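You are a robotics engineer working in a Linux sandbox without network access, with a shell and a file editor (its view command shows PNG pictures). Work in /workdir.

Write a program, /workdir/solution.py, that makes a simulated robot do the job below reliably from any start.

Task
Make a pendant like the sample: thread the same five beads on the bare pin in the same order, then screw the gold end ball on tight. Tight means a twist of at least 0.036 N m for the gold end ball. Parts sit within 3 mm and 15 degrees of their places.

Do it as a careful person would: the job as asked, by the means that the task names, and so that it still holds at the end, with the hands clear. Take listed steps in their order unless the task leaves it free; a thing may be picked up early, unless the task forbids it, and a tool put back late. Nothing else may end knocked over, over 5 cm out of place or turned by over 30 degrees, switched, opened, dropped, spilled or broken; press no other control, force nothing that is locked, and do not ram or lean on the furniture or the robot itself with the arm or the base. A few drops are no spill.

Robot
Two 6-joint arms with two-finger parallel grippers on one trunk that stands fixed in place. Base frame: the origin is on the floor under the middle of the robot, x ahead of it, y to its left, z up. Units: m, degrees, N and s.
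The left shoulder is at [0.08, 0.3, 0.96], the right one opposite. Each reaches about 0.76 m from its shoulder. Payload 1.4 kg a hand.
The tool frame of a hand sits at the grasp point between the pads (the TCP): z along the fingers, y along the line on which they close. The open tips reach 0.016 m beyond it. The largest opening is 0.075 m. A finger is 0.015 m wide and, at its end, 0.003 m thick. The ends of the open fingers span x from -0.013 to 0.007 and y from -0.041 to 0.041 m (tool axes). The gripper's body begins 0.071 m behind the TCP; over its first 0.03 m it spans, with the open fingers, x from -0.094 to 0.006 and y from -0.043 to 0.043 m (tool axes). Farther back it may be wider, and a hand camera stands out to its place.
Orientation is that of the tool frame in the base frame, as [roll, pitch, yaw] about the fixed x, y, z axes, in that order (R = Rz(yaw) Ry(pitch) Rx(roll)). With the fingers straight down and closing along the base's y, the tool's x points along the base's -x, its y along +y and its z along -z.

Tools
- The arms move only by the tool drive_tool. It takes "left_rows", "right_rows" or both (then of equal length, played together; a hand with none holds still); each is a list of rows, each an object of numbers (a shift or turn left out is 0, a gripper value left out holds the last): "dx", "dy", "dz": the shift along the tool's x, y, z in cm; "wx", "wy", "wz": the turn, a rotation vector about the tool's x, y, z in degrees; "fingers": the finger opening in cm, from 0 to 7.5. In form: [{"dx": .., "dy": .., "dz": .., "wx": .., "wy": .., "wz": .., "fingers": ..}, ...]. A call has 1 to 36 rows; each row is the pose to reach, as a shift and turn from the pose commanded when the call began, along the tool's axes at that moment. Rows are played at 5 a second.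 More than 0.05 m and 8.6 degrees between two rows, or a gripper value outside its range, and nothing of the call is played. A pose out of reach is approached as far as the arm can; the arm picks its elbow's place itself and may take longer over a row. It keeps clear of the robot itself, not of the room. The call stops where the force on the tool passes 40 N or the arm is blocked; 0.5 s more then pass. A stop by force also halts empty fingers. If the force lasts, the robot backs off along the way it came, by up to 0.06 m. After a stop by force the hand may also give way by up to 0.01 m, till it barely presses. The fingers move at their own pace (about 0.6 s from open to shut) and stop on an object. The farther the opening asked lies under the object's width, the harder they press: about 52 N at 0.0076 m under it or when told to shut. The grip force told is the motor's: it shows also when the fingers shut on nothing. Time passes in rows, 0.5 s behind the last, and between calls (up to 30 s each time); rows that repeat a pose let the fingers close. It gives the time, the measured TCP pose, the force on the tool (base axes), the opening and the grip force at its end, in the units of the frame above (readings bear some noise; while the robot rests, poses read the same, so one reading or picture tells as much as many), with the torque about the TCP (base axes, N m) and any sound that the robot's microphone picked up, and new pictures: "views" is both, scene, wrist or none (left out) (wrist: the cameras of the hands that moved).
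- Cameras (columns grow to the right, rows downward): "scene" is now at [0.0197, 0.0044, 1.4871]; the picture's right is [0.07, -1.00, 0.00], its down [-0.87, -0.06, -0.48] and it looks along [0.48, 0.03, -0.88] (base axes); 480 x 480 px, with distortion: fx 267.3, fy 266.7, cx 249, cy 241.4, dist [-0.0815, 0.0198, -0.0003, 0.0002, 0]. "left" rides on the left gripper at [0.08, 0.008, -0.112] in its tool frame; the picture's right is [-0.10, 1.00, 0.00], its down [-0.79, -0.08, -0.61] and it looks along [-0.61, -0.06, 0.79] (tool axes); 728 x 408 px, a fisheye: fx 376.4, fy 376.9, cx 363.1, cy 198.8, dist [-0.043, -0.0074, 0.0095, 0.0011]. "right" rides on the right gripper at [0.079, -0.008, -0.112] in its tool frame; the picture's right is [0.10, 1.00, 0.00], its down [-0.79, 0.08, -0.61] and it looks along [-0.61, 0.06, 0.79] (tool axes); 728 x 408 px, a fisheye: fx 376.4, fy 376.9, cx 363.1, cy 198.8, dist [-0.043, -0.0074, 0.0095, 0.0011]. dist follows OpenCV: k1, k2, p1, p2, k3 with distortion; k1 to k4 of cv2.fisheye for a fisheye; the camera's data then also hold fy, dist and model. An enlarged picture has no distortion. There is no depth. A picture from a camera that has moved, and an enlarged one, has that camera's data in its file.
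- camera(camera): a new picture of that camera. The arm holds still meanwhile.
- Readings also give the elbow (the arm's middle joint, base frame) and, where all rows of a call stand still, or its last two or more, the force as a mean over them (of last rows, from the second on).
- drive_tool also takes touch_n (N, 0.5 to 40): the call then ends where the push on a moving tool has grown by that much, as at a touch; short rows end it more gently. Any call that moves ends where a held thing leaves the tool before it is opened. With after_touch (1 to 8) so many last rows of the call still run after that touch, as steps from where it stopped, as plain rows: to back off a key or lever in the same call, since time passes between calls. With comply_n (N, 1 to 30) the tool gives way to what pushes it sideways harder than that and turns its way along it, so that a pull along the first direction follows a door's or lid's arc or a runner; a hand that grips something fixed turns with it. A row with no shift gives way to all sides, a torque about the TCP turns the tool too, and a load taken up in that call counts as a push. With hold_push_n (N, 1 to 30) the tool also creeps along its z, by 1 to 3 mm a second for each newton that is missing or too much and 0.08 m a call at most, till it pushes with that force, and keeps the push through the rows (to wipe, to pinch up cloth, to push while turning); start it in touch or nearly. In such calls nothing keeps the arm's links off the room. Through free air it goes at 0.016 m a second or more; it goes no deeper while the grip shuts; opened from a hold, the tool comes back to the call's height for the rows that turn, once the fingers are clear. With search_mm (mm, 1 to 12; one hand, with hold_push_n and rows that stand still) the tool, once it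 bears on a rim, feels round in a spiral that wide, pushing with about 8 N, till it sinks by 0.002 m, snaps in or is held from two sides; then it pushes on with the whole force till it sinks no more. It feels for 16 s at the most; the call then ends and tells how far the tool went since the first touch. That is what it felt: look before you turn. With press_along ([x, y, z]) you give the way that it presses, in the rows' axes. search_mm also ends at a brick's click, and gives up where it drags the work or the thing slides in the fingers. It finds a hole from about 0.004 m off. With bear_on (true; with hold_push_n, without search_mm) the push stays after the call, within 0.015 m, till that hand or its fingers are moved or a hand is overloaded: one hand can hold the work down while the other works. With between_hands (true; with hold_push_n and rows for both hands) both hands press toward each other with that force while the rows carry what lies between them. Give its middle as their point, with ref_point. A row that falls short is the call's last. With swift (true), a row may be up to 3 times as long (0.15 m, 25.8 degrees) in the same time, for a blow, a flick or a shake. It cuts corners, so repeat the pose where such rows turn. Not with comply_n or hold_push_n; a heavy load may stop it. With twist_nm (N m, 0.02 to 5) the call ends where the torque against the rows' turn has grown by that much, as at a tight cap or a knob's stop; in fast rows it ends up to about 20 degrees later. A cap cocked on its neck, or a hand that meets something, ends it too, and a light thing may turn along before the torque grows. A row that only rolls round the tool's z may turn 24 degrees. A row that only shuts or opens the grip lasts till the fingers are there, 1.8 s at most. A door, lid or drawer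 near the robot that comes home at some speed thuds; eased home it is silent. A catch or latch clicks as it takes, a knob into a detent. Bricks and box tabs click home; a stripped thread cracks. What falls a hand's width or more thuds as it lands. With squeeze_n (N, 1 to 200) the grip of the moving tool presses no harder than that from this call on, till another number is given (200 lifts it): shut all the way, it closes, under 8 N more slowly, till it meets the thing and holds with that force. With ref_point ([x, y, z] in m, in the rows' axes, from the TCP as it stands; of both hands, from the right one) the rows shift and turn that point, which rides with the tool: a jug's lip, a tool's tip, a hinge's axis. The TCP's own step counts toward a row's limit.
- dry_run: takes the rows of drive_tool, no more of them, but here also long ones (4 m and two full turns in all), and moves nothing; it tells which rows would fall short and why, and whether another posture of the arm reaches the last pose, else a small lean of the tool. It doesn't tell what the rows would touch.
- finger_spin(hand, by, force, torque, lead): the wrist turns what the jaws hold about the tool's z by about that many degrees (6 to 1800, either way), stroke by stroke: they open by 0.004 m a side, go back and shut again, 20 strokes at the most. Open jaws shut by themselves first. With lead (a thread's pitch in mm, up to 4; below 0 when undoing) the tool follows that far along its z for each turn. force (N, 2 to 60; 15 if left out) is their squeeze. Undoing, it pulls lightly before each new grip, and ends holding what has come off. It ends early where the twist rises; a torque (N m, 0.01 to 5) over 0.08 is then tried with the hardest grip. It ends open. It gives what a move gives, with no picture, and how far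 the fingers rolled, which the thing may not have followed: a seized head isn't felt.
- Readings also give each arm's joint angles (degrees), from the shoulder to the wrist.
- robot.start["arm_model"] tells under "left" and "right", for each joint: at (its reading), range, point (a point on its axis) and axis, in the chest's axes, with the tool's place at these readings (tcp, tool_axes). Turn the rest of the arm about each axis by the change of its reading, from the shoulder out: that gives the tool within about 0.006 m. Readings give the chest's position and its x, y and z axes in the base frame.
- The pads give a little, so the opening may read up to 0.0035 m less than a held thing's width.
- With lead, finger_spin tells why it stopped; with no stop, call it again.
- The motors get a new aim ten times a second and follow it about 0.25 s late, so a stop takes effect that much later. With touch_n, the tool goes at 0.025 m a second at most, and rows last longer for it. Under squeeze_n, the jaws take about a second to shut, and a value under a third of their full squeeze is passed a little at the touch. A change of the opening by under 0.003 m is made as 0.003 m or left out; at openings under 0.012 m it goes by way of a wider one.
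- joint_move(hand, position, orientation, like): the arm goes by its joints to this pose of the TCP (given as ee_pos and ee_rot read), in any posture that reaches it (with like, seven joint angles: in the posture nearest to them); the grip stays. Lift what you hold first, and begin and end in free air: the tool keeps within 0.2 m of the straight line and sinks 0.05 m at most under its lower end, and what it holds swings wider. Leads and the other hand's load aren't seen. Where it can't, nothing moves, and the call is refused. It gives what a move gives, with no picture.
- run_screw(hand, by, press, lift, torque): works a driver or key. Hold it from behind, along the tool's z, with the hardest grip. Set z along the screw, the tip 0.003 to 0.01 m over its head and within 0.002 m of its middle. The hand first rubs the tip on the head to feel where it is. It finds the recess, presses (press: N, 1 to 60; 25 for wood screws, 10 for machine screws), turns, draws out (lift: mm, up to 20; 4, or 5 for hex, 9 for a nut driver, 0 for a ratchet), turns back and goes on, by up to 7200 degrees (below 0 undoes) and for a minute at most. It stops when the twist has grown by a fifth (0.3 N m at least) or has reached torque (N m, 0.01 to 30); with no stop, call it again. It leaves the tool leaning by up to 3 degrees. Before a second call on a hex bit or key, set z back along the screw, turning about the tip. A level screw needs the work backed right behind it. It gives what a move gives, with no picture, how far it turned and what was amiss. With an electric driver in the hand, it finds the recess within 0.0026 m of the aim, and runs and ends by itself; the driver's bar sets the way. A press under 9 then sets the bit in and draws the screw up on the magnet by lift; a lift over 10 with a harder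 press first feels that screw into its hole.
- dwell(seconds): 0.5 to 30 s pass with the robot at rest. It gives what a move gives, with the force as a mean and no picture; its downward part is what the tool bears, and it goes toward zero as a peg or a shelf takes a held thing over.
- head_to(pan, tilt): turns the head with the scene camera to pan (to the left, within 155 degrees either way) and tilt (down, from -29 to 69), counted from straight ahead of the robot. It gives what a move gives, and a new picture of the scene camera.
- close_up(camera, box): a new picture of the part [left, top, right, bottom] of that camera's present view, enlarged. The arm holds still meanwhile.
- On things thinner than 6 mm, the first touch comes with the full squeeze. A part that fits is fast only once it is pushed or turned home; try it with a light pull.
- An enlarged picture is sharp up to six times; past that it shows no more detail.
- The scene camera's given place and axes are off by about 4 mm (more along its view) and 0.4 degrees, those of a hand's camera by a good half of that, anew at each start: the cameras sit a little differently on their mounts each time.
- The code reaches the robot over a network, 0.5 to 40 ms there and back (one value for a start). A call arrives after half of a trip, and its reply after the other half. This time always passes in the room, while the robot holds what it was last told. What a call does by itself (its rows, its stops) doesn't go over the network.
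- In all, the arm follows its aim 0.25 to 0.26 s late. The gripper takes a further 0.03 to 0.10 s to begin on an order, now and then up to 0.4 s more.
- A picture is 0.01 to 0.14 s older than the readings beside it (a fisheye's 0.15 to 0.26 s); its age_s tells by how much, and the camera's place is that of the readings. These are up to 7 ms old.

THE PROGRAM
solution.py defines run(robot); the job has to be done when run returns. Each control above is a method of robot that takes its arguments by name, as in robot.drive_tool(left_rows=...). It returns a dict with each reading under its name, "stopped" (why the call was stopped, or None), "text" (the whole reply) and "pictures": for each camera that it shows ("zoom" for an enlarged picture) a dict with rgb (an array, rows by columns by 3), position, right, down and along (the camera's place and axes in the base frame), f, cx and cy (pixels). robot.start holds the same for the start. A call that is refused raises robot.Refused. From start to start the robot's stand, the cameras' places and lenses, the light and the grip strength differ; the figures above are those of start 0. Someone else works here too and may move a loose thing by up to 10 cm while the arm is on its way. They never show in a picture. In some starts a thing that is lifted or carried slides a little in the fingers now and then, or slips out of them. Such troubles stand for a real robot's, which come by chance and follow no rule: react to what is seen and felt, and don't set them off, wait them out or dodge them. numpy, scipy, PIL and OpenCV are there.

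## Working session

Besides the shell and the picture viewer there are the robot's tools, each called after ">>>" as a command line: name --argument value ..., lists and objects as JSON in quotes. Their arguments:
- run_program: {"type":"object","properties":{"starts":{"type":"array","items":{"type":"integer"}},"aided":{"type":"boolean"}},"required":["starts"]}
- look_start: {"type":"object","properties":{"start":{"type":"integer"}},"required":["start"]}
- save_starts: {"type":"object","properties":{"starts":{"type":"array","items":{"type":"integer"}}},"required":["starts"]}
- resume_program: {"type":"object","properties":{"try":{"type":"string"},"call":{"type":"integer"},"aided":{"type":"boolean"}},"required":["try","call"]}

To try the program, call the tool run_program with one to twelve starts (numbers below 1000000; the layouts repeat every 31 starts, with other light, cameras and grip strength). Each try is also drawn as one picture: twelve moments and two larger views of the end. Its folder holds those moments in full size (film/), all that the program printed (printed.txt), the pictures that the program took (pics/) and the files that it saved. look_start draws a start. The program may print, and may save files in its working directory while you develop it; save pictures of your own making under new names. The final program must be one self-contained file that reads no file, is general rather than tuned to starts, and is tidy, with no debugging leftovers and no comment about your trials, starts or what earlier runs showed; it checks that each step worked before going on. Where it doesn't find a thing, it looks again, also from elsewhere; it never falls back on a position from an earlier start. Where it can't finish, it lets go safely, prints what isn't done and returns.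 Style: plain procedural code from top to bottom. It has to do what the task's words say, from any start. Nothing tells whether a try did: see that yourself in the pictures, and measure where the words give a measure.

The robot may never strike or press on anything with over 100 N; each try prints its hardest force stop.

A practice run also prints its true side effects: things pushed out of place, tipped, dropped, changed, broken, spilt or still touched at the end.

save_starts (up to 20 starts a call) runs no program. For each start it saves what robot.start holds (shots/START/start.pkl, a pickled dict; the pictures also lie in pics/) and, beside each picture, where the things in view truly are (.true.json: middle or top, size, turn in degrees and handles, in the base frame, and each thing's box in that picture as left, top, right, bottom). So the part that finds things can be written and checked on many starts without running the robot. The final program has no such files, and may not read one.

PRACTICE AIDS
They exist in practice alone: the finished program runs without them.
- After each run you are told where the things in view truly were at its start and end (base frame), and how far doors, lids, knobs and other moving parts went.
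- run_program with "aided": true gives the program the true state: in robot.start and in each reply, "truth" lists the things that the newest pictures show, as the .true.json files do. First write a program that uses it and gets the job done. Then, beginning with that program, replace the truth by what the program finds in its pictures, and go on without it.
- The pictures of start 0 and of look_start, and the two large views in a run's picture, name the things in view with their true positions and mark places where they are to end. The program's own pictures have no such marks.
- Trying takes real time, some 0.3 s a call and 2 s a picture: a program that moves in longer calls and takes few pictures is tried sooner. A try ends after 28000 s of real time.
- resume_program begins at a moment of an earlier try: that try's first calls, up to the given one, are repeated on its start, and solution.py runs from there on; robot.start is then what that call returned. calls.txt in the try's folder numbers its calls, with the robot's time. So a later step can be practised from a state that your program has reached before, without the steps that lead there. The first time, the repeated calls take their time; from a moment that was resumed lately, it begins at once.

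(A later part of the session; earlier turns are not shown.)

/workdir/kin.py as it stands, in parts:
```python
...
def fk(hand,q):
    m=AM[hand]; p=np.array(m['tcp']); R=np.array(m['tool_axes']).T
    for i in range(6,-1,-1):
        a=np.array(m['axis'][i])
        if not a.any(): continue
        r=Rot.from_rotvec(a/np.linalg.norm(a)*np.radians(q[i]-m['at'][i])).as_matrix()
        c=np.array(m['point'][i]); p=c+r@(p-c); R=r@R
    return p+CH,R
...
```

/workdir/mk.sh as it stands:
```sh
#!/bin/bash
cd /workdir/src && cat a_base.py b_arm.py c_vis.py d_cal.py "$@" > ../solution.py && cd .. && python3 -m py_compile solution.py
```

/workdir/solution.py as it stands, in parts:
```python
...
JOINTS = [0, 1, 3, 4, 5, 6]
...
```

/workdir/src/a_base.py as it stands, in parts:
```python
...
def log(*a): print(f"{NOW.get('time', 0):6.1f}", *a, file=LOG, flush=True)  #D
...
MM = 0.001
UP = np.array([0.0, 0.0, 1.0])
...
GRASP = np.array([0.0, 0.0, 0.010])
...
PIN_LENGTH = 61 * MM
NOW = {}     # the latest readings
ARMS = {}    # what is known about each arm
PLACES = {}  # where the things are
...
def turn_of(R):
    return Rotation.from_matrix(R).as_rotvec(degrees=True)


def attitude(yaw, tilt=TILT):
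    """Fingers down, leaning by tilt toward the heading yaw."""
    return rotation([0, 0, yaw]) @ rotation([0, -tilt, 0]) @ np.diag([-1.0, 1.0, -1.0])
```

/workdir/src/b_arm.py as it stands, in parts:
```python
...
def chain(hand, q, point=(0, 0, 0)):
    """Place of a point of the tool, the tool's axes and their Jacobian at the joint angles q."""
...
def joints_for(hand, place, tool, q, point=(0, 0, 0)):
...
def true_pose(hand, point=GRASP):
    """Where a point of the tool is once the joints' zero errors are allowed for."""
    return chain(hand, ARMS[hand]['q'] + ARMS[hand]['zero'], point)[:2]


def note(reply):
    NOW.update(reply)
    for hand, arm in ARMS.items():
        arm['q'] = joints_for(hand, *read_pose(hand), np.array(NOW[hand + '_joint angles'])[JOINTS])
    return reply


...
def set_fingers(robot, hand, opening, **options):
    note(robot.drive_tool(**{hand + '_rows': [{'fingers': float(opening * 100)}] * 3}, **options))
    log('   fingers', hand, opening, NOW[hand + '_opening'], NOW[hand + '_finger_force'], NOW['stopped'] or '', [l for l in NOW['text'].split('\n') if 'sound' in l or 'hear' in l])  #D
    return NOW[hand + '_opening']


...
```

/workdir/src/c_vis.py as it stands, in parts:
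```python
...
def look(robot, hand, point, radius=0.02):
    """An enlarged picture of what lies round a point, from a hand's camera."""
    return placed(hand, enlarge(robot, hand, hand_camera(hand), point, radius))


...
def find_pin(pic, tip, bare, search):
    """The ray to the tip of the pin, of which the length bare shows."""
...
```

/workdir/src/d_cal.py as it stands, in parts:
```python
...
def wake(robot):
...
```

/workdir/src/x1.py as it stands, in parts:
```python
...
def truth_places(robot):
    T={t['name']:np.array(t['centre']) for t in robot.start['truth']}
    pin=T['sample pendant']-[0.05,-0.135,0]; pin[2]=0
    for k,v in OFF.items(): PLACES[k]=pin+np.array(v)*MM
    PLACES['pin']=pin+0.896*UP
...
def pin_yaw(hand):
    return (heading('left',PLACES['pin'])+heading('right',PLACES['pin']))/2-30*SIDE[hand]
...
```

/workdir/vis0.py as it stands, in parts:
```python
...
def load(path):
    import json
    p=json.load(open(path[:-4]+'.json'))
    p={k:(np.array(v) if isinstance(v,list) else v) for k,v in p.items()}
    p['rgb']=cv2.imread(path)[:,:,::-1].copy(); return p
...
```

```bash
cd /workdir/runs/011_start5 && cut -c1-190 dbg.txt | sed 's/  */ /g'; ls pics | grep png | tr '\n' ' '
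```

```text
 1.6 play left 5 want [ -0. -2.32 -17.29 19.61 -0. -0. ] miss [-0.06 0.15 0.53 -0.18 0. 0.04] F [-2.4, 0.0, -1.2] 
 1.6 mount left [-2.34 0.09 -2.98] 1.0094631973597976 [ 0.2 33.68 0.09]
 3.6 play right 5 want [ -0. -2.37 -17.23 19.6 0. -0. ] miss [ 0.22 -0.08 0.7 -0.02 0. 0.12] F [-4.6, 1.0, -2.4] 
 3.6 mount right [ 0.65 -1.07 -2.09] 1.014469802634361 [ 0.08 -34.2 0.27]
 6.8 play left 11 want [ 28. -26.12 32.67 -25.18 -8.81 -24.93] miss [ 0. -0.56 0.19 -0.31 0.02 -0.14] F [1.8, -1.4, 1.5] 
 6.8 zeros left [-0.33 -1.34 -0.99 1.53 0.45 -0.3 ] [1.6 1.6 1.5 1.2]
 6.8 zeros left [-0.49 -1.23 -0.88 1.31 0.2 -0.41] [1.9 1.1 1.7 1. ]
 10.9 play left 6 want [ 23.54 -1.06 13.75 -27.08 17.84 39.2 ] miss [-0.56 0.81 -0.46 0.41 -0.63 -0.39] F [-0.3, 0.0, 0.6] 
 10.9 zeros left [ 0.79 -0.37 0.24 -1.11 1.22 1.05] [4.1 2.8 3.4 1.5 0.4 0.6 1.9 6.5 2.6 1.1]
 10.9 zeros left [ 0.75 -0.52 0.48 -1.32 1.14 0.88] [4.2 2.8 3.5 1.5 0.5 0.9 1.9 6.5 1.9 1.1]
 10.9 pin left [1.02 1.37 0.15] 0.6371474266052246
 10.9 zeros left [ 0.97 -0.67 0.82 -1.64 1.41 0.86] [4.4 2.9 3.7 1.8 0.5 1. 1.8 6.5 1.5 1.1 1.1]
 15.5 play right 8 want [ 8.93 -33.5 39.23 -24.22 -8.48 -25.22] miss [-0.01 -0.27 -0.35 -0.4 0.02 0.03] F [2.5, 0.7, 2.0] 
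 15.5 zeros right [ 0.52 -1.65 -0.82 2.51 1.9 0.87] [5. 6.8 0.3]
 15.5 zeros right [ 0.54 -1.89 -0.92 2.83 2.03 0.94] [4.9 7.3 0.4]
 19.1 play right 7 want [ 34.23 -7.61 18.81 -25.82 17.21 39.61] miss [-0.11 0.8 0.3 0.21 -0.3 -0.21] F [1.1, -0.5, 1.3] 
 19.1 zeros right [ 0.37 0.05 -0.06 0.35 1. 0.42] [2.3 9.6 3.1 3.7 3.6 2.6]
 19.1 zeros right [ 0.14 0.56 -0.48 0.59 0.71 0.02] [2.3 9.6 3.2 2.3 6.2 2.3]
 19.1 pin right [-0.25 -1.98 -4.05] 0.6110767722129822
 19.1 zeros right [ 0.64 -2.46 2.74 -1.73 1.1 -0.32] [2.5 9.7 3.3 2.6 6.1 2.5 0.8]
 24.1 play left 11 want [-20.57 24.98 -11.87 -14.38 -9.8 -14.35] miss [ 0.16 -0.2 1.28 -0.57 0.83 0.43] F [-0.2, -0.2, 1.0] 
 24.1 pick green 0 miss [-8.89 -1.86 29.15] score 0.63 vs map [ 0.9 -1.05 0.89]
 26.0 play left 6 want [-0.1 6.12 -4.49 -2.14 -0.79 -0.38] miss [ 0.06 0.36 0.25 0.51 -0.15 -0.33] F [-3.8, 2.4, 0.5] 
 26.0 pick green 1 miss [-8.52 -0.29 1.83] score 0.53 vs map [ 3.39 -3.77 0.98]
 28.1 play left 7 want [ 0. 0. 0. -2. -0.11 0. ] miss [-0.12 0.34 -0.48 -0.16 -0.21 -0.07] F [-1.3, 0.0, 0.8] 
 28.1 pick green 2 miss [ 5.05 0.17 -3.58] score 0.56 vs map [ 0.88 -1.47 1.73]
 30.0 play left 6 want [ 0. -0.44 0. 1.81 0.07 0. ] miss [-0.06 -0.16 -0.1 -0.12 0.26 -0.15] F [1.1, -0.8, -1.0] 
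 30.0 pick green 3 miss [ 2.17 -1.37 0.54] score 0.59 vs map [ 0.88 -1.39 2.1 ]
 31.5 play left 4 want [ 0. 0. 0. 0.37 -0.44 0. ] miss [-0.03 -0.01 -0.05 0.41 -0.12 -0.12] F [-0.8, -0.6, -0.1] 
 31.5 pick green 4 miss [-2.76 -0.67 5.4 ] score 0.52 vs map [ 3.91 -4.1 -0.17]
 33.4 play left 6 want [ 0. 0.8 0. -1.78 -0.25 0. ] miss [ 0.19 0.62 -0. -0.44 0.09 0.25] F [-0.2, -0.2, 0.4] 
 35.5 fingers left 0 0.0151 12.5 []
 35.5 held [-0.25 -0.37 -6.67] 0.4555906653404236
 37.3 play left 5 want [ 0. -3.33 -2.71 6.04 0. 0. ] miss [-0.07 -0.38 -0.32 0.21 -0.05 -0.05] F [-1.5, 0.5, -1.3] 
 37.3 held [ 0.52 0.26 -7.47] 0.5135895013809204 0.0151
 39.8 play left 9 want [ 13.75 5.16 -22.9 19.13 6.85 9.02] miss [ 0.28 0.15 -0.23 0.29 -0.16 0.12] F [-2.7, 3.2, 0.4] 
 41.1 play left 4 want [-0.28 0.36 2.21 -2.78 0.16 -0.12] miss [-0.35 0.17 -0.28 0.56 0.03 -0.13] F [-0.9, 0.0, 0.9] 
 41.1 view left tip [-1.33 1.93 -4.34] 0.45 bead-tip [ 5.76 -2.38 14.72] 0.44
 41.1 view right tip [ 0.7 -1.09 0.5 ] 0.62 bead-tip [ 0.79 4.18 14.21] 0.28
 41.1 thread green 0 [-0.78 2.7 16.24] model [ 1.57 3.07 12.79]
 43.8 play left 6 want [ 0. 0.96 0. -0.83 -0.47 0. ] miss [ 0. -0.1 0.63 -0.7 0.17 0. ] F [0.3, -0.1, 1.4] 
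 43.8 view left tip [-0.99 1.96 -4.33] 0.37 bead-tip [ 3. -1.73 8.47] 0.45
 43.8 view right tip [-0.17 -1.17 -2.83] 0.61 bead-tip [1.67 1.09 9.23] 0.29
 43.8 thread green 1 [0.34 0.36 9.68] model [2.44 0.93 4.32]
 45.9 play left 3 want [ 0. 0. 0. 0. -0.17 0. ] miss [ 0.01 0.01 0.22 -0.14 0.16 0.02] F [-0.4, -0.3, 0.6] 
 45.9 view left tip [-0.62 1.46 -3.12] 0.38 bead-tip [ 2.18 -1.12 5.92] 0.43
 45.9 view right tip [-0.69 -0.86 -4.14] 0.64 bead-tip [1.49 1.49 9.2 ] 0.27
 45.9 thread green 2 [-0.35 0.95 8.49] model [1.94 1.24 3.11]
 48.0 play left 3 want [ 0. 0. 0. -0.23 -0.15 0. ] miss [-0.03 0.19 -0.14 0.34 -0.2 -0.18] F [-1.3, 0.4, -0.1] 
 48.0 view left tip [-0.88 1.68 -3.92] 0.44 bead-tip [ 2.02 -1.37 5.94] 0.43
 48.0 view right tip [-0.83 -1.21 -5.27] 0.63 bead-tip [1.55 1.48 9.24] 0.28
 48.0 thread green 3 [-0.59 0.8 8.59] model [1.54 0.73 2.08]
 50.1 play left 3 want [ 0. 0. 0. -0.25 -0.05 0. ] miss [ 0.01 -0.07 0.11 -0.4 0.09 0.04] F [-0.9, 0.1, 0.9] 
 50.1 view left tip [-0.66 1.04 -2.63] 0.41 bead-tip [ 1.98 -1.36 5.99] 0.45
 50.1 view right tip [ 0.32 -1.52 -1.72] 0.59 bead-tip [1.5 0.21 6.53] 0.27
 50.1 thread green 4 [ 0.6 -0.25 6.73] model [ 3.01 -0.69 3.15]
 52.4 play left 4 want [ 0. -0.38 0. 0.26 -0.08 0. ] miss [-0.03 0.02 0.09 0.4 0.02 0.01] F [1.5, -0.9, -1.5] 
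 54.4 play left 7 want [ 0. 1.18 0. -0.16 -0.08 0. ] miss [-0.13 0.17 -0.2 -0.43 -0.26 -0.06] F [-2.3, 0.8, 1.2] 
 54.4 down [ 2.54 0.09 -4.84]
 55.8 fingers left 0.03 0.0302 0.0 []
 57.5 play left 5 want [ 0.33 -4.94 1.86 3.1 0.18 0.28] miss [ 0.08 -0.01 -0.21 0.31 -0.02 0.16] F [2.2, -0.9, 0.1] 
 59.7 play left 8 want [ 6.08 -32.95 35.96 -3.48 4.24 4.76] miss [ 0.3 -0.7 0.32 0.07 0.26 0.08] F [2.3, -3.2, 1.5] 
 61.8 play right 8 want [-19.77 17.49 2.24 -21.17 -9.23 -13.92] miss [ 0.01 0.45 -0.53 0.43 0.19 0.12] F [-0.3, 0.7, 1.1] 
 61.8 pick silver 0 miss [ 3.97 1.32 19.44] score 0.53 vs map [-8.12 -2.68 6.02]
 63.5 play right 5 want [ 0.17 4.15 0.58 -5.07 -0.09 0.03] miss [ 0.18 -0.11 -0.02 0.07 0.03 0.17] F [-0.1, 0.7, 0.6] 
 63.5 pick silver 1 miss [1.8 0.92 1.53] score 0.57 vs map [-9.39 -1.02 6.32]
 65.0 play right 4 want [ 0. 0.45 0. -0.1 -0.3 0. ] miss [-0.01 0.08 0.26 -0.19 -0.21 -0. ] F [0.0, 0.6, 1.4] 
 65.0 pick silver 2 miss [-1.58 -0.67 -0.86] score 0.58 vs map [-9.73 -1.26 6.5 ]
 66.2 play right 3 want [ 0. -0.28 0. -0.04 0.22 0. ] miss [-0.15 -0.98 -0.03 0.03 0.18 0.11] F [-0.9, 0.1, -0.2] 
 66.2 pick silver 3 miss [4.74 0.52 3.52] score 0.57 vs map [-8.96 -1.78 6.38]
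 67.9 play right 5 want [ 0. 1.06 0. -0.14 -0.18 0. ] miss [ 0.13 0.9 0.08 -0.11 -0.13 0.04] F [-0.5, 0.4, 0.6] 
 67.9 pick silver 4 miss [-4.35 -0.52 -3.31] score 0.56 vs map [-9.66 -1.43 6.43]
 69.6 play right 5 want [ 0. -1. 0. 0.15 0.19 0. ] miss [ 0.02 -0.47 -0.02 0.44 -0.12 -0.07] F [1.7, 1.7, -0.3] 
 71.6 fingers right 0 0.0 37.9 stopped in row 3 (right hand): the held thing left the tool; the commanded pose is now the measured one []
 71.6 held [-9.68 -1.85 21.53] 0.1523997038602829
 73.3 play right 5 want [ 0. -4.5 -3.82 8.31 0. 0. ] miss [-0.16 0.41 -0.29 0.08 -0.03 -0.05] F [0.3, 0.5, -1.6] 
 73.3 held [-1.69 -2.27 5.63] 0.11569173634052277 0.0
 75.8 play right 9 want [ 12.19 16.98 -33.52 17.22 6.16 8.73] miss [-0. 0.67 -0.09 0.02 -0.06 0.03] F [1.7, 0.4, 0.5] 
 76.9 play right 3 want [ 0. 0.01 2.04 -2.65 0.06 -0.03] miss [ 0.07 0.06 0.61 -0.48 -0.06 -0.12] F [1.1, 0.1, 2.1] 
 76.9 view right tip [-2.41 3.61 -0.84] 0.58 bead-tip [ 4.51 -2. 7.22] 0.12
 76.9 view left tip [ 0.41 1.44 -1.63] 0.64 bead-tip [ 0.99 -2.92 8.77] 0.23
 76.9 thread silver 0 [ 1.74 -3.46 8.52] model [-1.47 -0.29 9.21]
 79.2 play right 4 want [ 0. 0. 0. -0.12 -1.2 0. ] miss [ 0.09 0. 0.06 -0.1 0.26 -0.1 ] F [0.6, -0.1, 0.9] 
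 79.2 view right tip [-3.92 3.25 -3.93] 0.57 bead-tip [4.11 1.12 9.66] 0.14
 79.2 view left tip [ 0.4 1.46 -1.69] 0.63 bead-tip [ 2.18 -1.07 8.27] 0.19
 79.2 thread silver 1 [ 1.5 -0.16 9.69] model [-3.07 3.07 9.05]
 81.3 play right 3 want [ 0. 0. 0. 0.28 -0.32 0. ] miss [ 0.06 0.05 -0.09 0.41 -0.01 0.03] F [-0.3, -0.5, 0.3] 
 81.3 view right tip [-1.9 4.21 0.62] 0.6 bead-tip [1.48 0.65 3.68] 0.14
 81.3 view left tip [ 0.29 1.53 -2.09] 0.64 bead-tip [-4.28 -6.81 2.35] 0.13
 81.3 thread silver 2 [-7.17 -3.79 5.71] model [-5.88 2.87 7.85]
 84.1 play right 7 want [ 0. 0. 0. -1.96 0.39 0. ] miss [-0.02 0.01 0.19 -0.25 -0.22 -0.14] F [-0.7, -1.1, 0.1] 
 84.1 view right tip [-3.76 2.77 -4.11] 0.56 bead-tip [ 4.53 3.27 13.86] 0.13
 84.1 view left tip [0.95 1.09 0.43] 0.68 bead-tip [ 7.18 3.82 14.44] 0.17
 84.1 thread silver 3 [ 6.28 4.16 13.91] model [ 0.95 7. 10.91]
 86.9 play right 7 want [ 0. 0.24 0. 1.81 -0.13 0. ] miss [-0.07 -0.1 0.13 -0.18 -0.13 -0.03] F [-0.2, 0.2, 0.7] 
 86.9 view right tip [-1.41 2.88 0.23] 0.59 bead-tip [0.59 0.88 2.14] 0.14
 86.9 view left tip [-0.31 1.97 -4.37] 0.62 bead-tip [1.66 1.2 2.03] 0.1
 86.9 thread silver 4 [1.42 1.31 1.93] model [-5.17 2.71 5.91]
 89.5 play right 6 want [ 0. -1.08 0. 0.73 0.06 0. ] miss [-0.02 -0.46 0.06 0.39 0.19 -0.06] F [0.6, 1.6, -0.8] 
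 91.1 play right 5 want [0. 0.59 0. 0.34 0.06 0. ] miss [ 0. 0.57 -0.12 0.44 -0.06 0.02] F [-0.8, -1.8, -0.4] 
 91.1 down [-10.4 -2.37 5.57]
 92.7 fingers right 0.03 0.0299 0.0 []
 94.4 play right 5 want [ 0.44 -4.76 -0.02 4.81 0.24 0.37] miss [ 0.04 -0.37 -0.76 -0.02 -0.21 -0.25] F [-0.1, -1.1, -2.3] 
 96.3 play right 7 want [ 6.61 -29.17 28.7 0.41 5.13 6.22] miss [ 0.41 -0.43 0.68 -0.81 0.14 0.14] F [2.0, 0.4, 0.2] 
000_left.png 000_right.png 000_scene.png 002_zoom.png 004_zoom.png 007_left.png 009_left.png 010_zoom.png 013_right.png 016_right.png 017_zoom.png 020_zoom.png 022_zoom.png 024_zoom.png 027_zoom.png 029_zoom.png 033_zoom.png 035_zoom.png 039_zoom.png 040_zoom.png 042_zoom.png 043_zoom.png 045_zoom.png 046_zoom.png 049_zoom.png 050_zoom.png 052_zoom.png 053_zoom.png 057_zoom.png 058_zoom.png 060_zoom.png 061_zoom.png 066_zoom.png 069_zoom.png 071_zoom.png 073_zoom.png 075_zoom.png 079_zoom.png 081_zoom.png 085_zoom.png 086_zoom.png 088_zoom.png 089_zoom.png 092_zoom.png 093_zoom.png 095_zoom.png 096_zoom.png 099_zoom.png 100_zoom.png 103_zoom.png 104_zoom.png 107_zoom.png 108_zoom.png 
```

```bash
cd /workdir/src && sed -n '/^OFF=/,/^def prepare/p' x1.py | head -n -1 > x0.py && cat > x2.py <<'E'
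def send(robot,hand,aims,**o):
    arm=ARMS[hand]; p0,R0,_=chain(hand,arm['aim']); rows=[]
    for q in aims:
        p,R,_=chain(hand,q)
        rows.append(dict(zip(('dx','dy','dz','wx','wy','wz'),map(float,np.r_[R0.T@(p-p0)*100,turn_of(R0.T@R)]))))
    note(robot.drive_tool(**{hand+'_rows':rows},**o)); arm['aim']=aims[-1]
def run(robot):
    wake(robot); truth_places(robot)
    hand='right'; arm=ARMS[hand]; arm['aim']=arm['q'].copy()
    p,R=true_pose(hand)
    q1=joints_for(hand,p+0.09*UP,R,arm['q'],GRASP)
    send(robot,hand,list(np.linspace(arm['aim'],q1,6)[1:]))
    q2=joints_for(hand,PLACES['pin']+0.05*UP,attitude(pin_yaw(hand)),q1,GRASP)
    send(robot,hand,list(np.linspace(arm['aim'],q2,20)[1:]))
    B=np.array([0.7,2.4,1.6,1.0,0.9,0.9])*[1,1,1,-1,1,1]
    prof={'fast':[1,1,0.5,0,0],'slow':[1,1]+list(np.linspace(1,0,11)[1:])+[0],
          'ease':[1,1,0.6,0.3,0.15,0.07,0.03,0,0],
          'dither':list(0.6*np.linspace(1,0,24)*np.array([1,1,-1,-1]*6))}
    rng=np.random.default_rng(0); out={'J':chain(hand,q2,GRASP)[2]}
    for k,pr in prof.items():
        E=[]
        for t in range(7):
            tgt=q2+rng.uniform(-0.3,0.3,6)
            send(robot,hand,[tgt-B*s for s in pr]); e=arm['q']-tgt
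            if t>=5: note(robot.dwell(seconds=3))
            E.append(np.r_[e,arm['q']-tgt])
        out[k]=np.array(E)
    H=[]
    for sgn in (1,-1,1):
        for i in range(14):
            send(robot,hand,[arm['aim']+sgn*B/10]*2); H.append(np.r_[arm['aim']-q2,arm['q']-q2])
    out['hyst']=np.array(H)
    pickle.dump(out,open('o.pkl','wb'))
E
cd .. && ./mk.sh x0.py x2.py
```

```text
(no output)
```

>>> run_program --starts '[5,1,7]' --aided true

```text
start 5: the program ran to its end; ended at 161 s after 80 calls; force stops 0; side effects: none; picture: runs/012_start5/film.png
truly, at the start (base frame, m): green glass bead middle [0.455, 0.06, 0.824], turned -90.0 degrees; fluted silver bead middle [0.375, -0.16, 0.823], turned -90.0 degrees; white pearl bead middle [0.38, 0.105, 0.825], turned -90.0 degrees; pink glass bead middle [0.455, 0.105, 0.824], turned -90.0 degrees; black glass bead middle [0.38, 0.015, 0.823], turned -90.0 degrees; gold end ball middle [0.375, -0.205, 0.826], turned -90.0 degrees; sample pendant middle [0.475, -0.185, 0.861], turned -90.0 degrees; red glass bead middle [0.375, -0.115, 0.823], turned -90.0 degrees; terminal enter key middle [0.601, -0.224, 0.827], slid to -0.0 (shut 0.0, open 0.002); terminal zero key middle [0.601, -0.2, 0.827], slid to -0.0 (shut 0.0, open 0.002); packing drawer middle [0.503, 0.2, 0.699], slid to 0.0 (shut 0.0, open 0.28); terminal nine key middle [0.622, -0.224, 0.827], slid to -0.0 (shut 0.0, open 0.002); terminal clear key middle [0.601, -0.176, 0.827], slid to -0.0 (shut 0.0, open 0.002); blue glass bead middle [0.38, 0.06, 0.824], turned -90.0 degrees; terminal eight key middle [0.622, -0.2, 0.827], slid to -0.0 (shut 0.0, open 0.002); bare pendant pin middle [0.425, -0.05, 0.857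], turned -90.0 degrees
truly, at the end (base frame, m): green glass bead middle [0.455, 0.06, 0.824], turned -90.0 degrees; fluted silver bead middle [0.375, -0.16, 0.823], turned -90.0 degrees; white pearl bead middle [0.38, 0.105, 0.825], turned -90.0 degrees; pink glass bead middle [0.455, 0.105, 0.824], turned -90.0 degrees; black glass bead middle [0.38, 0.015, 0.823], turned -90.0 degrees; gold end ball middle [0.375, -0.205, 0.826], turned -90.0 degrees; bare pendant pin middle [0.425, -0.05, 0.857], turned -90.0 degrees; bead board middle [0.425, -0.05, 0.816], turned -90.0 degrees; red glass bead middle [0.375, -0.115, 0.823], turned -90.0 degrees; blue glass bead middle [0.38, 0.06, 0.824], turned -90.0 degrees; sample pendant middle [0.475, -0.185, 0.861], turned -90.0 degrees; packing drawer middle [0.503, 0.2, 0.699], slid to 0.0 (shut 0.0, open 0.28); terminal clear key middle [0.601, -0.176, 0.827], slid to -0.0 (shut 0.0, open 0.002); pink gift card middle [0.63, -0.085, 0.8], turned -2.0 degrees; terminal zero key middle [0.601, -0.2, 0.827], slid to -0.0 (shut 0.0, open 0.002); terminal seven key middle [0.622, -0.176, 0.827], slid to -0.0 (shut 0.0, open 0.002)
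truly, parts that move: terminal enter key slides from 0 (shut) to 2 (open) mm: -0 at the start, -0 to -0 on the way, -0 at the end; terminal zero key slides from 0 (shut) to 2 (open) mm: -0 at the start, -0 to -0 on the way, -0 at the end; packing drawer slides from 0 (shut) to 280 (open) mm: 0 at the start, 0 to 0 on the way, 0 at the end; terminal nine key slides from 0 (shut) to 2 (open) mm: -0 at the start, -0 to -0 on the way, -0 at the end; terminal clear key slides from 0 (shut) to 2 (open) mm: -0 at the start, -0 to -0 on the way, -0 at the end; terminal eight key slides from 0 (shut) to 2 (open) mm: -0 at the start, -0 to -0 on the way, -0 at the end; terminal seven key slides from 0 (shut) to 2 (open) mm: -0 at the start, -0 to -0 on the way, -0 at the end

start 1: the program ran to its end; ended at 160 s after 80 calls; force stops 0; side effects: none; picture: runs/012_start1/film.png
truly, at the start (base frame, m): green glass bead middle [0.505, 0.16, 0.824], turned -90.0 degrees; fluted silver bead middle [0.425, -0.06, 0.823], turned -90.0 degrees; white pearl bead middle [0.43, 0.205, 0.825], turned -90.0 degrees; pink glass bead middle [0.505, 0.205, 0.824], turned -90.0 degrees; black glass bead middle [0.43, 0.115, 0.823], turned -90.0 degrees; gold end ball middle [0.425, -0.105, 0.826], turned -90.0 degrees; blue glass bead middle [0.43, 0.16, 0.824], turned -90.0 degrees; packing drawer middle [0.553, 0.3, 0.699], slid to 0.0 (shut 0.0, open 0.28); sample pendant middle [0.525, -0.085, 0.861], turned -90.0 degrees; bare pendant pin middle [0.475, 0.05, 0.857], turned -90.0 degrees; bead board middle [0.475, 0.05, 0.816], turned -90.0 degrees; red glass bead middle [0.425, -0.015, 0.823], turned -90.0 degrees; terminal enter key middle [0.651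, -0.124, 0.827], slid to -0.0 (shut 0.0, open 0.002); terminal zero key middle [0.651, -0.1, 0.827], slid to -0.0 (shut 0.0, open 0.002); terminal nine key middle [0.672, -0.124, 0.827], slid to -0.0 (shut 0.0, open 0.002); terminal clear key middle [0.651, -0.076, 0.827], slid to -0.0 (shut 0.0, open 0.002)
truly, at the end (base frame, m): green glass bead middle [0.505, 0.16, 0.824], turned -90.0 degrees; fluted silver bead middle [0.425, -0.06, 0.823], turned -90.0 degrees; white pearl bead middle [0.43, 0.205, 0.825], turned -90.0 degrees; pink glass bead middle [0.505, 0.205, 0.824], turned -90.0 degrees; black glass bead middle [0.43, 0.115, 0.823], turned -90.0 degrees; gold end ball middle [0.425, -0.105, 0.826], turned -90.0 degrees; bare pendant pin middle [0.475, 0.05, 0.857], turned -90.0 degrees; bead board middle [0.475, 0.05, 0.816], turned -90.0 degrees; red glass bead middle [0.425, -0.015, 0.823], turned -90.0 degrees; sample pendant middle [0.525, -0.085, 0.861], turned -90.0 degrees; blue glass bead middle [0.43, 0.16, 0.824], turned -90.0 degrees; terminal clear key middle [0.651, -0.076, 0.827], slid to -0.0 (shut 0.0, open 0.002); pink gift card middle [0.68, 0.015, 0.8], turned -2.0 degrees; packing drawer middle [0.553, 0.3, 0.699], slid to 0.0 (shut 0.0, open 0.28); terminal zero key middle [0.651, -0.1, 0.827], slid to -0.0 (shut 0.0, open 0.002); terminal seven key middle [0.672, -0.076, 0.827], slid to -0.0 (shut 0.0, open 0.002)
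truly, parts that move: packing drawer slides from 0 (shut) to 280 (open) mm: 0 at the start, 0 to 0 on the way, 0 at the end; terminal enter key slides from 0 (shut) to 2 (open) mm: -0 at the start, -0 to -0 on the way, -0 at the end; terminal zero key slides from 0 (shut) to 2 (open) mm: -0 at the start, -0 to -0 on the way, -0 at the end; terminal nine key slides from 0 (shut) to 2 (open) mm: -0 at the start, -0 to -0 on the way, -0 at the end; terminal clear key slides from 0 (shut) to 2 (open) mm: -0 at the start, -0 to -0 on the way, -0 at the end; terminal seven key slides from 0 (shut) to 2 (open) mm: -0 at the start, -0 to -0 on the way, -0 at the end

start 7: the program ran to its end; ended at 161 s after 80 calls; force stops 0; side effects: none; picture: runs/012_start7/film.png
truly, at the start (base frame, m): green glass bead middle [0.555, 0.11, 0.824], turned -90.0 degrees; fluted silver bead middle [0.475, -0.11, 0.823], turned -90.0 degrees; white pearl bead middle [0.48, 0.155, 0.825], turned -90.0 degrees; pink glass bead middle [0.555, 0.155, 0.824], turned -90.0 degrees; black glass bead middle [0.48, 0.065, 0.823], turned -90.0 degrees; gold end ball middle [0.475, -0.155, 0.826], turned -90.0 degrees; blue glass bead middle [0.48, 0.11, 0.824], turned -90.0 degrees; sample pendant middle [0.575, -0.135, 0.861], turned -90.0 degrees; red glass bead middle [0.475, -0.065, 0.823], turned -90.0 degrees; packing drawer middle [0.603, 0.25, 0.699], slid to 0.0 (shut 0.0, open 0.28); bare pendant pin middle [0.525, 0.0, 0.857], turned -90.0 degrees; bead board middle [0.525, 0.0, 0.816], turned -90.0 degrees; terminal enter key middle [0.701, -0.174, 0.827], slid to -0.0 (shut 0.0, open 0.002); terminal zero key middle [0.701, -0.15, 0.827], slid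 to -0.0 (shut 0.0, open 0.002); terminal clear key middle [0.701, -0.126, 0.827], slid to -0.0 (shut 0.0, open 0.002); terminal eight key middle [0.722, -0.15, 0.827], slid to -0.0 (shut 0.0, open 0.002)
truly, at the end (base frame, m): green glass bead middle [0.555, 0.11, 0.824], turned -90.0 degrees; fluted silver bead middle [0.475, -0.11, 0.823], turned -90.0 degrees; white pearl bead middle [0.48, 0.155, 0.825], turned -90.0 degrees; pink glass bead middle [0.555, 0.155, 0.824], turned -90.0 degrees; black glass bead middle [0.48, 0.065, 0.823], turned -90.0 degrees; gold end ball middle [0.475, -0.155, 0.826], turned -90.0 degrees; bare pendant pin middle [0.525, 0.0, 0.857], turned -90.0 degrees; bead board middle [0.525, 0.0, 0.816], turned -90.0 degrees; red glass bead middle [0.475, -0.065, 0.823], turned -90.0 degrees; blue glass bead middle [0.48, 0.11, 0.824], turned -90.0 degrees; sample pendant middle [0.575, -0.135, 0.861], turned -90.0 degrees; terminal clear key middle [0.701, -0.126, 0.827], slid to -0.0 (shut 0.0, open 0.002); pink gift card middle [0.73, -0.035, 0.8], turned -2.0 degrees; terminal zero key middle [0.701, -0.15, 0.827], slid to -0.0 (shut 0.0, open 0.002); terminal seven key middle [0.722, -0.126, 0.827], slid to -0.0 (shut 0.0, open 0.002); guarantee card middle [0.75, 0.048, 0.8], turned -90.0 degrees
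truly, parts that move: packing drawer slides from 0 (shut) to 280 (open) mm: 0 at the start, 0 to 0 on the way, 0 at the end; terminal enter key slides from 0 (shut) to 2 (open) mm: -0 at the start, -0 to -0 on the way, -0 at the end; terminal zero key slides from 0 (shut) to 2 (open) mm: -0 at the start, -0 to -0 on the way, -0 at the end; terminal clear key slides from 0 (shut) to 2 (open) mm: -0 at the start, -0 to -0 on the way, -0 at the end; terminal eight key slides from 0 (shut) to 2 (open) mm: -0 at the start, -0 to -0 on the way, -0 at the end; terminal seven key slides from 0 (shut) to 2 (open) mm: -0 at the start, -0 to -0 on the way, -0 at the end
```

```bash
cd /workdir && python3 - <<'E'
import pickle,numpy as np,cv2
np.set_printoptions(linewidth=200,suppress=True,precision=2)
M=np.full((3*200,6*200,3),255,np.uint8)
for r,s in enumerate((5,1,7)):
    o=pickle.load(open(f'runs/012_start{s}/o.pkl','rb'))
    for k in('fast','slow','ease','dither'):
        E=o[k][1:]; X=E[:,:6]@o['J'][:3].T*1000
        print(s,k,'mean',E[:,:6].mean(0),'sd',E[:,:6].std(0),'xyz sd',X.std(0),'creep',(E[-2:,6:]-E[-2:,:6]).mean(0))
    H=o['hyst']
    for j in range(6):
        x,y=H[:,j]-H[:,j].mean(),H[:,6+j]-H[:,6+j].mean(); sc=170/np.ptp(x)
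        P=np.c_[100+200*j+x*sc,100+200*r-y*sc].astype(np.int32)
        cv2.polylines(M,[P],False,(200,0,0)); [cv2.circle(M,tuple(p),2,(0,0,200),-1) for p in P]
        cv2.putText(M,f's{s} j{j} span {np.ptp(x):.1f} lost {np.ptp(x)-np.ptp(y):.2f}',(200*j+3,200*r+14),0,0.42,(0,0,0))
cv2.imwrite('/tmp/m.png',M)
E
```

```text
5 fast mean [-0.12 -0.81 -0.08 -0.02 -0.17 -0.15] sd [0.11 0.16 0.18 0.19 0.13 0.09] xyz sd [0.76 0.6  0.69] creep [ 0.02  0.08 -0.03  0.06  0.05  0.03]
5 slow mean [-0.27 -0.63 -0.04 -0.04 -0.36 -0.25] sd [0.08 0.21 0.19 0.09 0.15 0.12] xyz sd [0.58 0.77 0.86] creep [ 0.03 -0.01  0.02 -0.01  0.02  0.03]
5 ease mean [-0.24 -0.54 -0.08 -0.09 -0.31 -0.26] sd [0.1  0.16 0.27 0.13 0.15 0.09] xyz sd [0.81 0.65 1.2 ] creep [ 0.02  0.02  0.02  0.01 -0.01 -0.06]
5 dither mean [0.02 0.05 0.13 0.01 0.09 0.02] sd [0.03 0.11 0.07 0.11 0.1  0.06] xyz sd [0.5  0.26 0.94] creep [ 0.    0.    0.01 -0.01  0.    0.  ]
1 fast mean [-0.25 -0.92 -0.11  0.01 -0.27 -0.32] sd [0.08 0.19 0.22 0.23 0.15 0.08] xyz sd [0.42 0.46 2.15] creep [ 0.    0.02  0.03  0.   -0.    0.  ]
1 slow mean [-0.18 -0.74  0.06 -0.09 -0.25 -0.31] sd [0.04 0.29 0.35 0.3  0.1  0.08] xyz sd [0.5  0.35 1.28] creep [ 0.01  0.04 -0.02  0.03  0.    0.01]
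1 ease mean [-0.18 -0.56 -0.08  0.04 -0.24 -0.2 ] sd [0.07 0.23 0.27 0.25 0.14 0.11] xyz sd [0.51 0.36 1.26] creep [ 0.    0.04 -0.06  0.06 -0.    0.  ]
1 dither mean [-0.03  0.    0.14 -0.06 -0.02 -0.06] sd [0.02 0.11 0.25 0.26 0.05 0.08] xyz sd [0.43 0.28 1.38] creep [-0.  0. -0.  0. -0. -0.]
7 fast mean [-0.12 -1.07  0.2  -0.1  -0.23 -0.24] sd [0.05 0.27 0.37 0.26 0.05 0.07] xyz sd [0.64 0.39 1.64] creep [-0.01  0.12  0.    0.02 -0.02  0.12]
7 slow mean [-0.19 -0.89  0.24 -0.22 -0.22 -0.23] sd [0.06 0.1  0.21 0.13 0.08 0.1 ] xyz sd [0.51 0.33 1.07] creep [0.01 0.02 0.01 0.02 0.01 0.01]
7 ease mean [-0.26 -1.    0.46 -0.26 -0.34 -0.26] sd [0.07 0.14 0.2  0.14 0.16 0.11] xyz sd [0.56 0.41 1.82] creep [ 0.02  0.06 -0.08  0.08  0.01  0.02]
7 dither mean [-0.04 -0.07  0.42 -0.12 -0.09  0.02] sd [0.08 0.14 0.18 0.12 0.08 0.11] xyz sd [0.71 0.86 1.33] creep [-0.  0. -0.  0. -0. -0.]
```

View /tmp/m.png

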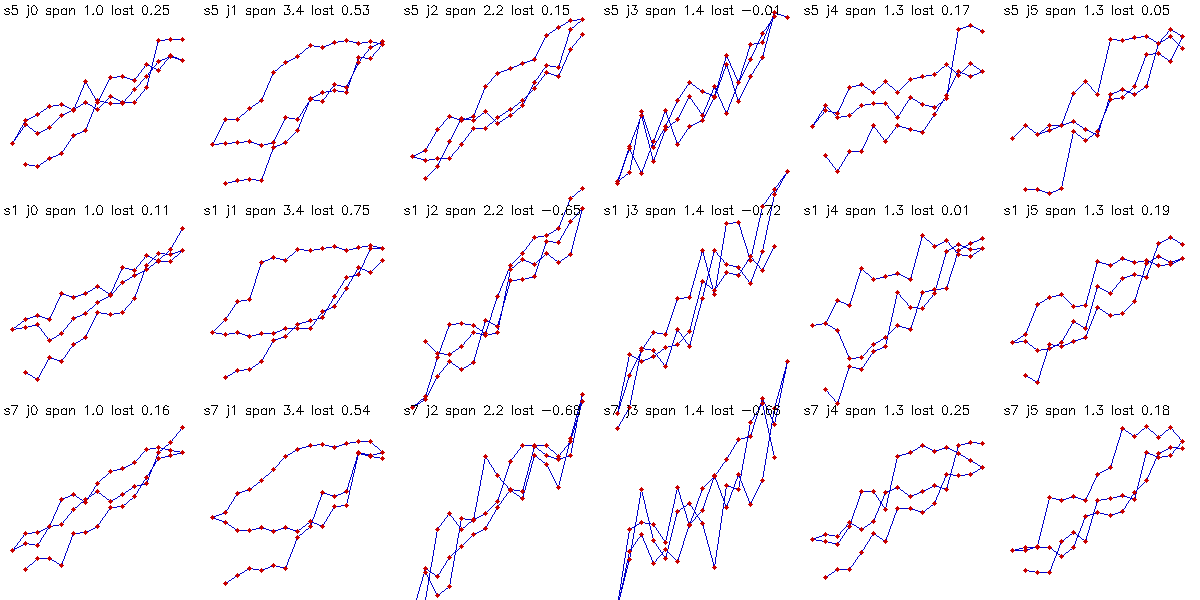

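```bash
cd /workdir && python3 - <<'E'
import pickle,numpy as np
from kin import *
import kin
np.set_printoptions(linewidth=200,suppress=True,precision=3)
L=pickle.load(open('runs/007_start1/log.pkl','rb'))
kin.AM=pickle.load(open('shots/1/start.pkl','rb'))['arm_model']
S={}
for h in('left','right'):
    D=[];C=[]
    for t,r,p in L:
        S.update(r)
        if h+'_ee_pos' in r:
            q=np.array(S[h+'_joint angles']); P,R=fk(h,q); Rr=Rot.from_euler('xyz',S[h+'_ee_rot'],degrees=True).as_matrix()
            D.append(np.r_[(np.array(S[h+'_ee_pos'])-P)*1000,Rot.from_matrix(Rr@R.T).as_rotvec(degrees=True),q])
        for c,pp in p.items():
            Rr=Rot.from_euler('xyz',S[h+'_ee_rot'],degrees=True).as_matrix(); d=pp['position']-S[h+'_ee_pos']
            if np.linalg.norm(d)<0.15:
                P,R=fk(h,np.array(S[h+'_joint angles']))
                C.append(np.r_[Rr.T@d*1000,np.degrees(Rr.T@pp['along']),np.degrees(R.T@pp['along'])])
    D=np.array(D); print(h,len(D),D[:,:6].mean(0),D[:,:6].std(0))
    print(D[100:106])
    C=np.array(C); print(len(C),C.mean(0),C.std(0))
E
```

```text
left 261 [ 0.037  0.277  0.446  0.004 -0.004 -0.01 ] [0.043 0.127 0.05  0.    0.    0.024]
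[[ 0.012  0.309  0.498  0.004 -0.004 -0.004 -0.2   26.6    0.    93.2   60.2   89.5   -0.3  ]
 [ 0.012  0.309  0.498  0.004 -0.004 -0.004 -0.2   26.6    0.    93.2   60.2   89.5   -0.3  ]
 [ 0.012  0.309  0.498  0.004 -0.004 -0.004 -0.2   26.6    0.    93.2   60.2   89.5   -0.3  ]
 [ 0.012  0.309  0.498  0.004 -0.004 -0.004 -0.2   26.6    0.    93.2   60.2   89.5   -0.3  ]
 [ 0.012  0.309  0.498  0.004 -0.004 -0.004 -0.2   26.6    0.    93.2   60.2   89.5   -0.3  ]
 [ 0.012  0.309  0.498  0.004 -0.004 -0.004 -0.2   26.6    0.    93.2   60.2   89.5   -0.3  ]]
1 [  78.916    7.991 -111.374  -34.934   -3.383   45.289  -34.937   -3.382   45.289] [0. 0. 0. 0. 0. 0. 0. 0. 0.]
right 261 [ 0.003 -0.114 -0.072  0.001  0.001 -0.002] [0.252 0.269 0.352 0.048 0.055 0.05 ]
[[-0.08  -0.39  -0.434 -0.017  0.109 -0.044 40.2   40.7    0.    64.6   40.4   90.1   -0.4  ]
 [ 0.047  0.187 -0.041  0.048  0.033  0.056 40.2   40.7    0.    64.9   40.2   90.1   -0.4  ]
 [-0.352  0.158 -0.534 -0.08   0.056 -0.    40.1   40.7    0.    65.1   39.9   90.    -0.4  ]
 [-0.352  0.058 -0.534 -0.08   0.056 -0.    40.1   40.7    0.    65.1   39.9   90.    -0.4  ]
 [ 0.001 -0.486 -0.587 -0.079  0.056 -0.1   40.2   40.7    0.    65.4   39.5   90.    -0.4  ]
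 [ 0.234 -0.422  0.526 -0.015 -0.02  -0.    40.1   40.8    0.    65.4   39.5   90.    -0.4  ]]
17 [  78.322   -7.218 -111.233  -34.929    3.415   45.289  -34.919    3.424   45.298] [0.194 0.238 0.255 0.027 0.041 0.02  0.038 0.03  0.029]
```

```bash
cd /workdir && ls runs/012_start7; tail -c 700 runs/012_start7/calls.txt; python3 - <<'E'
import pickle,numpy as np,os
os.chdir('/tmp')
src=open('/workdir/solution.py').read(); exec(src)
st=pickle.load(open('/workdir/shots/1/start.pkl','rb'))
class R: start=st
wake(R)
L=pickle.load(open('/workdir/runs/007_start1/log.pkl','rb'))
E=[]
for t,r,p in L:
    if 'right_ee_pos' in r:
        note(r); E.append(ARMS['right']['q']-np.array(r['right_joint angles'])[JOINTS])
E=np.array(E); print(E.mean(0),E.std(0)); print(E[100:108])
E
```

```text
calls.txt
dbg.txt
film
film.png
o.pkl
pics
printed.txt
solution.py
31.9 s drive_tool
50 132.8 s drive_tool
51 133.8 s drive_tool
52 134.7 s drive_tool
53 135.7 s drive_tool
54 136.6 s drive_tool
55 137.6 s drive_tool
56 138.5 s drive_tool
57 139.5 s drive_tool
58 140.4 s drive_tool
59 141.4 s drive_tool
60 142.3 s drive_tool
61 143.3 s drive_tool
62 144.2 s drive_tool
63 145.2 s drive_tool
64 146.2 s drive_tool
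65 147.1 s drive_tool
66 148.1 s drive_tool
67 149.0 s drive_tool
68 150.0 s drive_tool
69 150.9 s drive_tool
70 151.9 s drive_tool
71 152.8 s drive_tool
72 153.8 s drive_tool
73 154.7 s drive_tool
74 155.7 s drive_tool
75 156.6 s drive_tool
76 157.6 s drive_tool
77 158.5 s drive_tool
78 159.5 s drive_tool
79 160.4 s drive_tool
80 161.4 s drive_tool
[-0.    0.04 -0.07  0.03 -0.    0.  ] [0.04 0.05 0.09 0.07 0.05 0.04]
[[-0.03  0.07 -0.09  0.11 -0.04  0.04]
 [-0.    0.09 -0.17  0.07 -0.08 -0.02]
 [ 0.06  0.12 -0.13  0.11  0.05  0.04]
 [ 0.05  0.1  -0.1   0.1   0.05  0.03]
 [-0.01  0.08 -0.05  0.07  0.07  0.06]
 [-0.04  0.02 -0.17  0.15 -0.   -0.04]
 [-0.04  0.11 -0.15  0.04  0.05  0.03]
 [-0.04  0.09 -0.12  0.02 -0.04  0.04]]
```

```bash
cd /workdir/src && python3 - <<'E'
s=open('x2.py').read()
s=s[:s.index("    prof=")].replace("PLACES['pin']+0.05*UP","PLACES['pin']+0.025*UP")+'''    out={}
    set_fingers(robot,hand,0.05)
    H=[]; tip=PLACES['pin']
    for sgn in (1,-1,1):
        for i in range(14):
            send(robot,hand,[arm['aim']+sgn*B/10]*2)
            pic=look(robot,hand,tip); tip,sc=find_pin(pic,tip,PIN_LENGTH,15*MM if not H else 4*MM)
            H.append(np.r_[arm['aim']-q2,arm['q']-q2,np.array(NOW[hand+'_joint angles'])[JOINTS]-q2,(tip-PLACES['pin'])/MM,sc,(true_pose(hand)[0]-PLACES['pin'])/MM])
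    out['hyst']=np.array(H)
    pickle.dump(out,open('o.pkl','wb'))
'''
open('x3.py','w').write(s)
E
cd .. && ./mk.sh x0.py x3.py
```

```text
(no output)
```

>>> run_program --starts '[7]' --aided true

```text
start 7: the program ran to its end; ended at 60 s after 87 calls; force stops 0; side effects: none; picture: runs/013_start7/film.png
truly, at the start (base frame, m): green glass bead middle [0.555, 0.11, 0.824], turned -90.0 degrees; fluted silver bead middle [0.475, -0.11, 0.823], turned -90.0 degrees; white pearl bead middle [0.48, 0.155, 0.825], turned -90.0 degrees; pink glass bead middle [0.555, 0.155, 0.824], turned -90.0 degrees; black glass bead middle [0.48, 0.065, 0.823], turned -90.0 degrees; gold end ball middle [0.475, -0.155, 0.826], turned -90.0 degrees; blue glass bead middle [0.48, 0.11, 0.824], turned -90.0 degrees; sample pendant middle [0.575, -0.135, 0.861], turned -90.0 degrees; red glass bead middle [0.475, -0.065, 0.823], turned -90.0 degrees; packing drawer middle [0.603, 0.25, 0.699], slid to 0.0 (shut 0.0, open 0.28); bare pendant pin middle [0.525, 0.0, 0.857], turned -90.0 degrees; bead board middle [0.525, 0.0, 0.816], turned -90.0 degrees; terminal enter key middle [0.701, -0.174, 0.827], slid to -0.0 (shut 0.0, open 0.002); terminal zero key middle [0.701, -0.15, 0.827], slid to -0.0 (shut 0.0, open 0.002); terminal clear key middle [0.701, -0.126, 0.827], slid to -0.0 (shut 0.0, open 0.002); terminal eight key middle [0.722, -0.15, 0.827], slid to -0.0 (shut 0.0, open 0.002)
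truly, at the end (base frame, m): green glass bead middle [0.555, 0.11, 0.824], turned -90.0 degrees; fluted silver bead middle [0.475, -0.11, 0.823], turned -90.0 degrees; white pearl bead middle [0.48, 0.155, 0.825], turned -90.0 degrees; pink glass bead middle [0.555, 0.155, 0.824], turned -90.0 degrees; black glass bead middle [0.48, 0.065, 0.823], turned -90.0 degrees; gold end ball middle [0.475, -0.155, 0.826], turned -90.0 degrees; bare pendant pin middle [0.525, 0.0, 0.857], turned -90.0 degrees; bead board middle [0.525, 0.0, 0.816], turned -90.0 degrees; red glass bead middle [0.475, -0.065, 0.823], turned -90.0 degrees; blue glass bead middle [0.48, 0.11, 0.824], turned -90.0 degrees; sample pendant middle [0.575, -0.135, 0.861], turned -90.0 degrees; terminal clear key middle [0.701, -0.126, 0.827], slid to -0.0 (shut 0.0, open 0.002); pink gift card middle [0.73, -0.035, 0.8], turned -2.0 degrees; terminal zero key middle [0.701, -0.15, 0.827], slid to -0.0 (shut 0.0, open 0.002); terminal seven key middle [0.722, -0.126, 0.827], slid to -0.0 (shut 0.0, open 0.002); guarantee card middle [0.75, 0.048, 0.8], turned -90.0 degrees
truly, parts that move: packing drawer slides from 0 (shut) to 280 (open) mm: 0 at the start, 0 to 0 on the way, 0 at the end; terminal enter key slides from 0 (shut) to 2 (open) mm: -0 at the start, -0 to -0 on the way, -0 at the end; terminal zero key slides from 0 (shut) to 2 (open) mm: -0 at the start, -0 to -0 on the way, -0 at the end; terminal clear key slides from 0 (shut) to 2 (open) mm: -0 at the start, -0 to -0 on the way, -0 at the end; terminal eight key slides from 0 (shut) to 2 (open) mm: -0 at the start, -0 to -0 on the way, -0 at the end; terminal seven key slides from 0 (shut) to 2 (open) mm: -0 at the start, -0 to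 -0 on the way, -0 at the end
```

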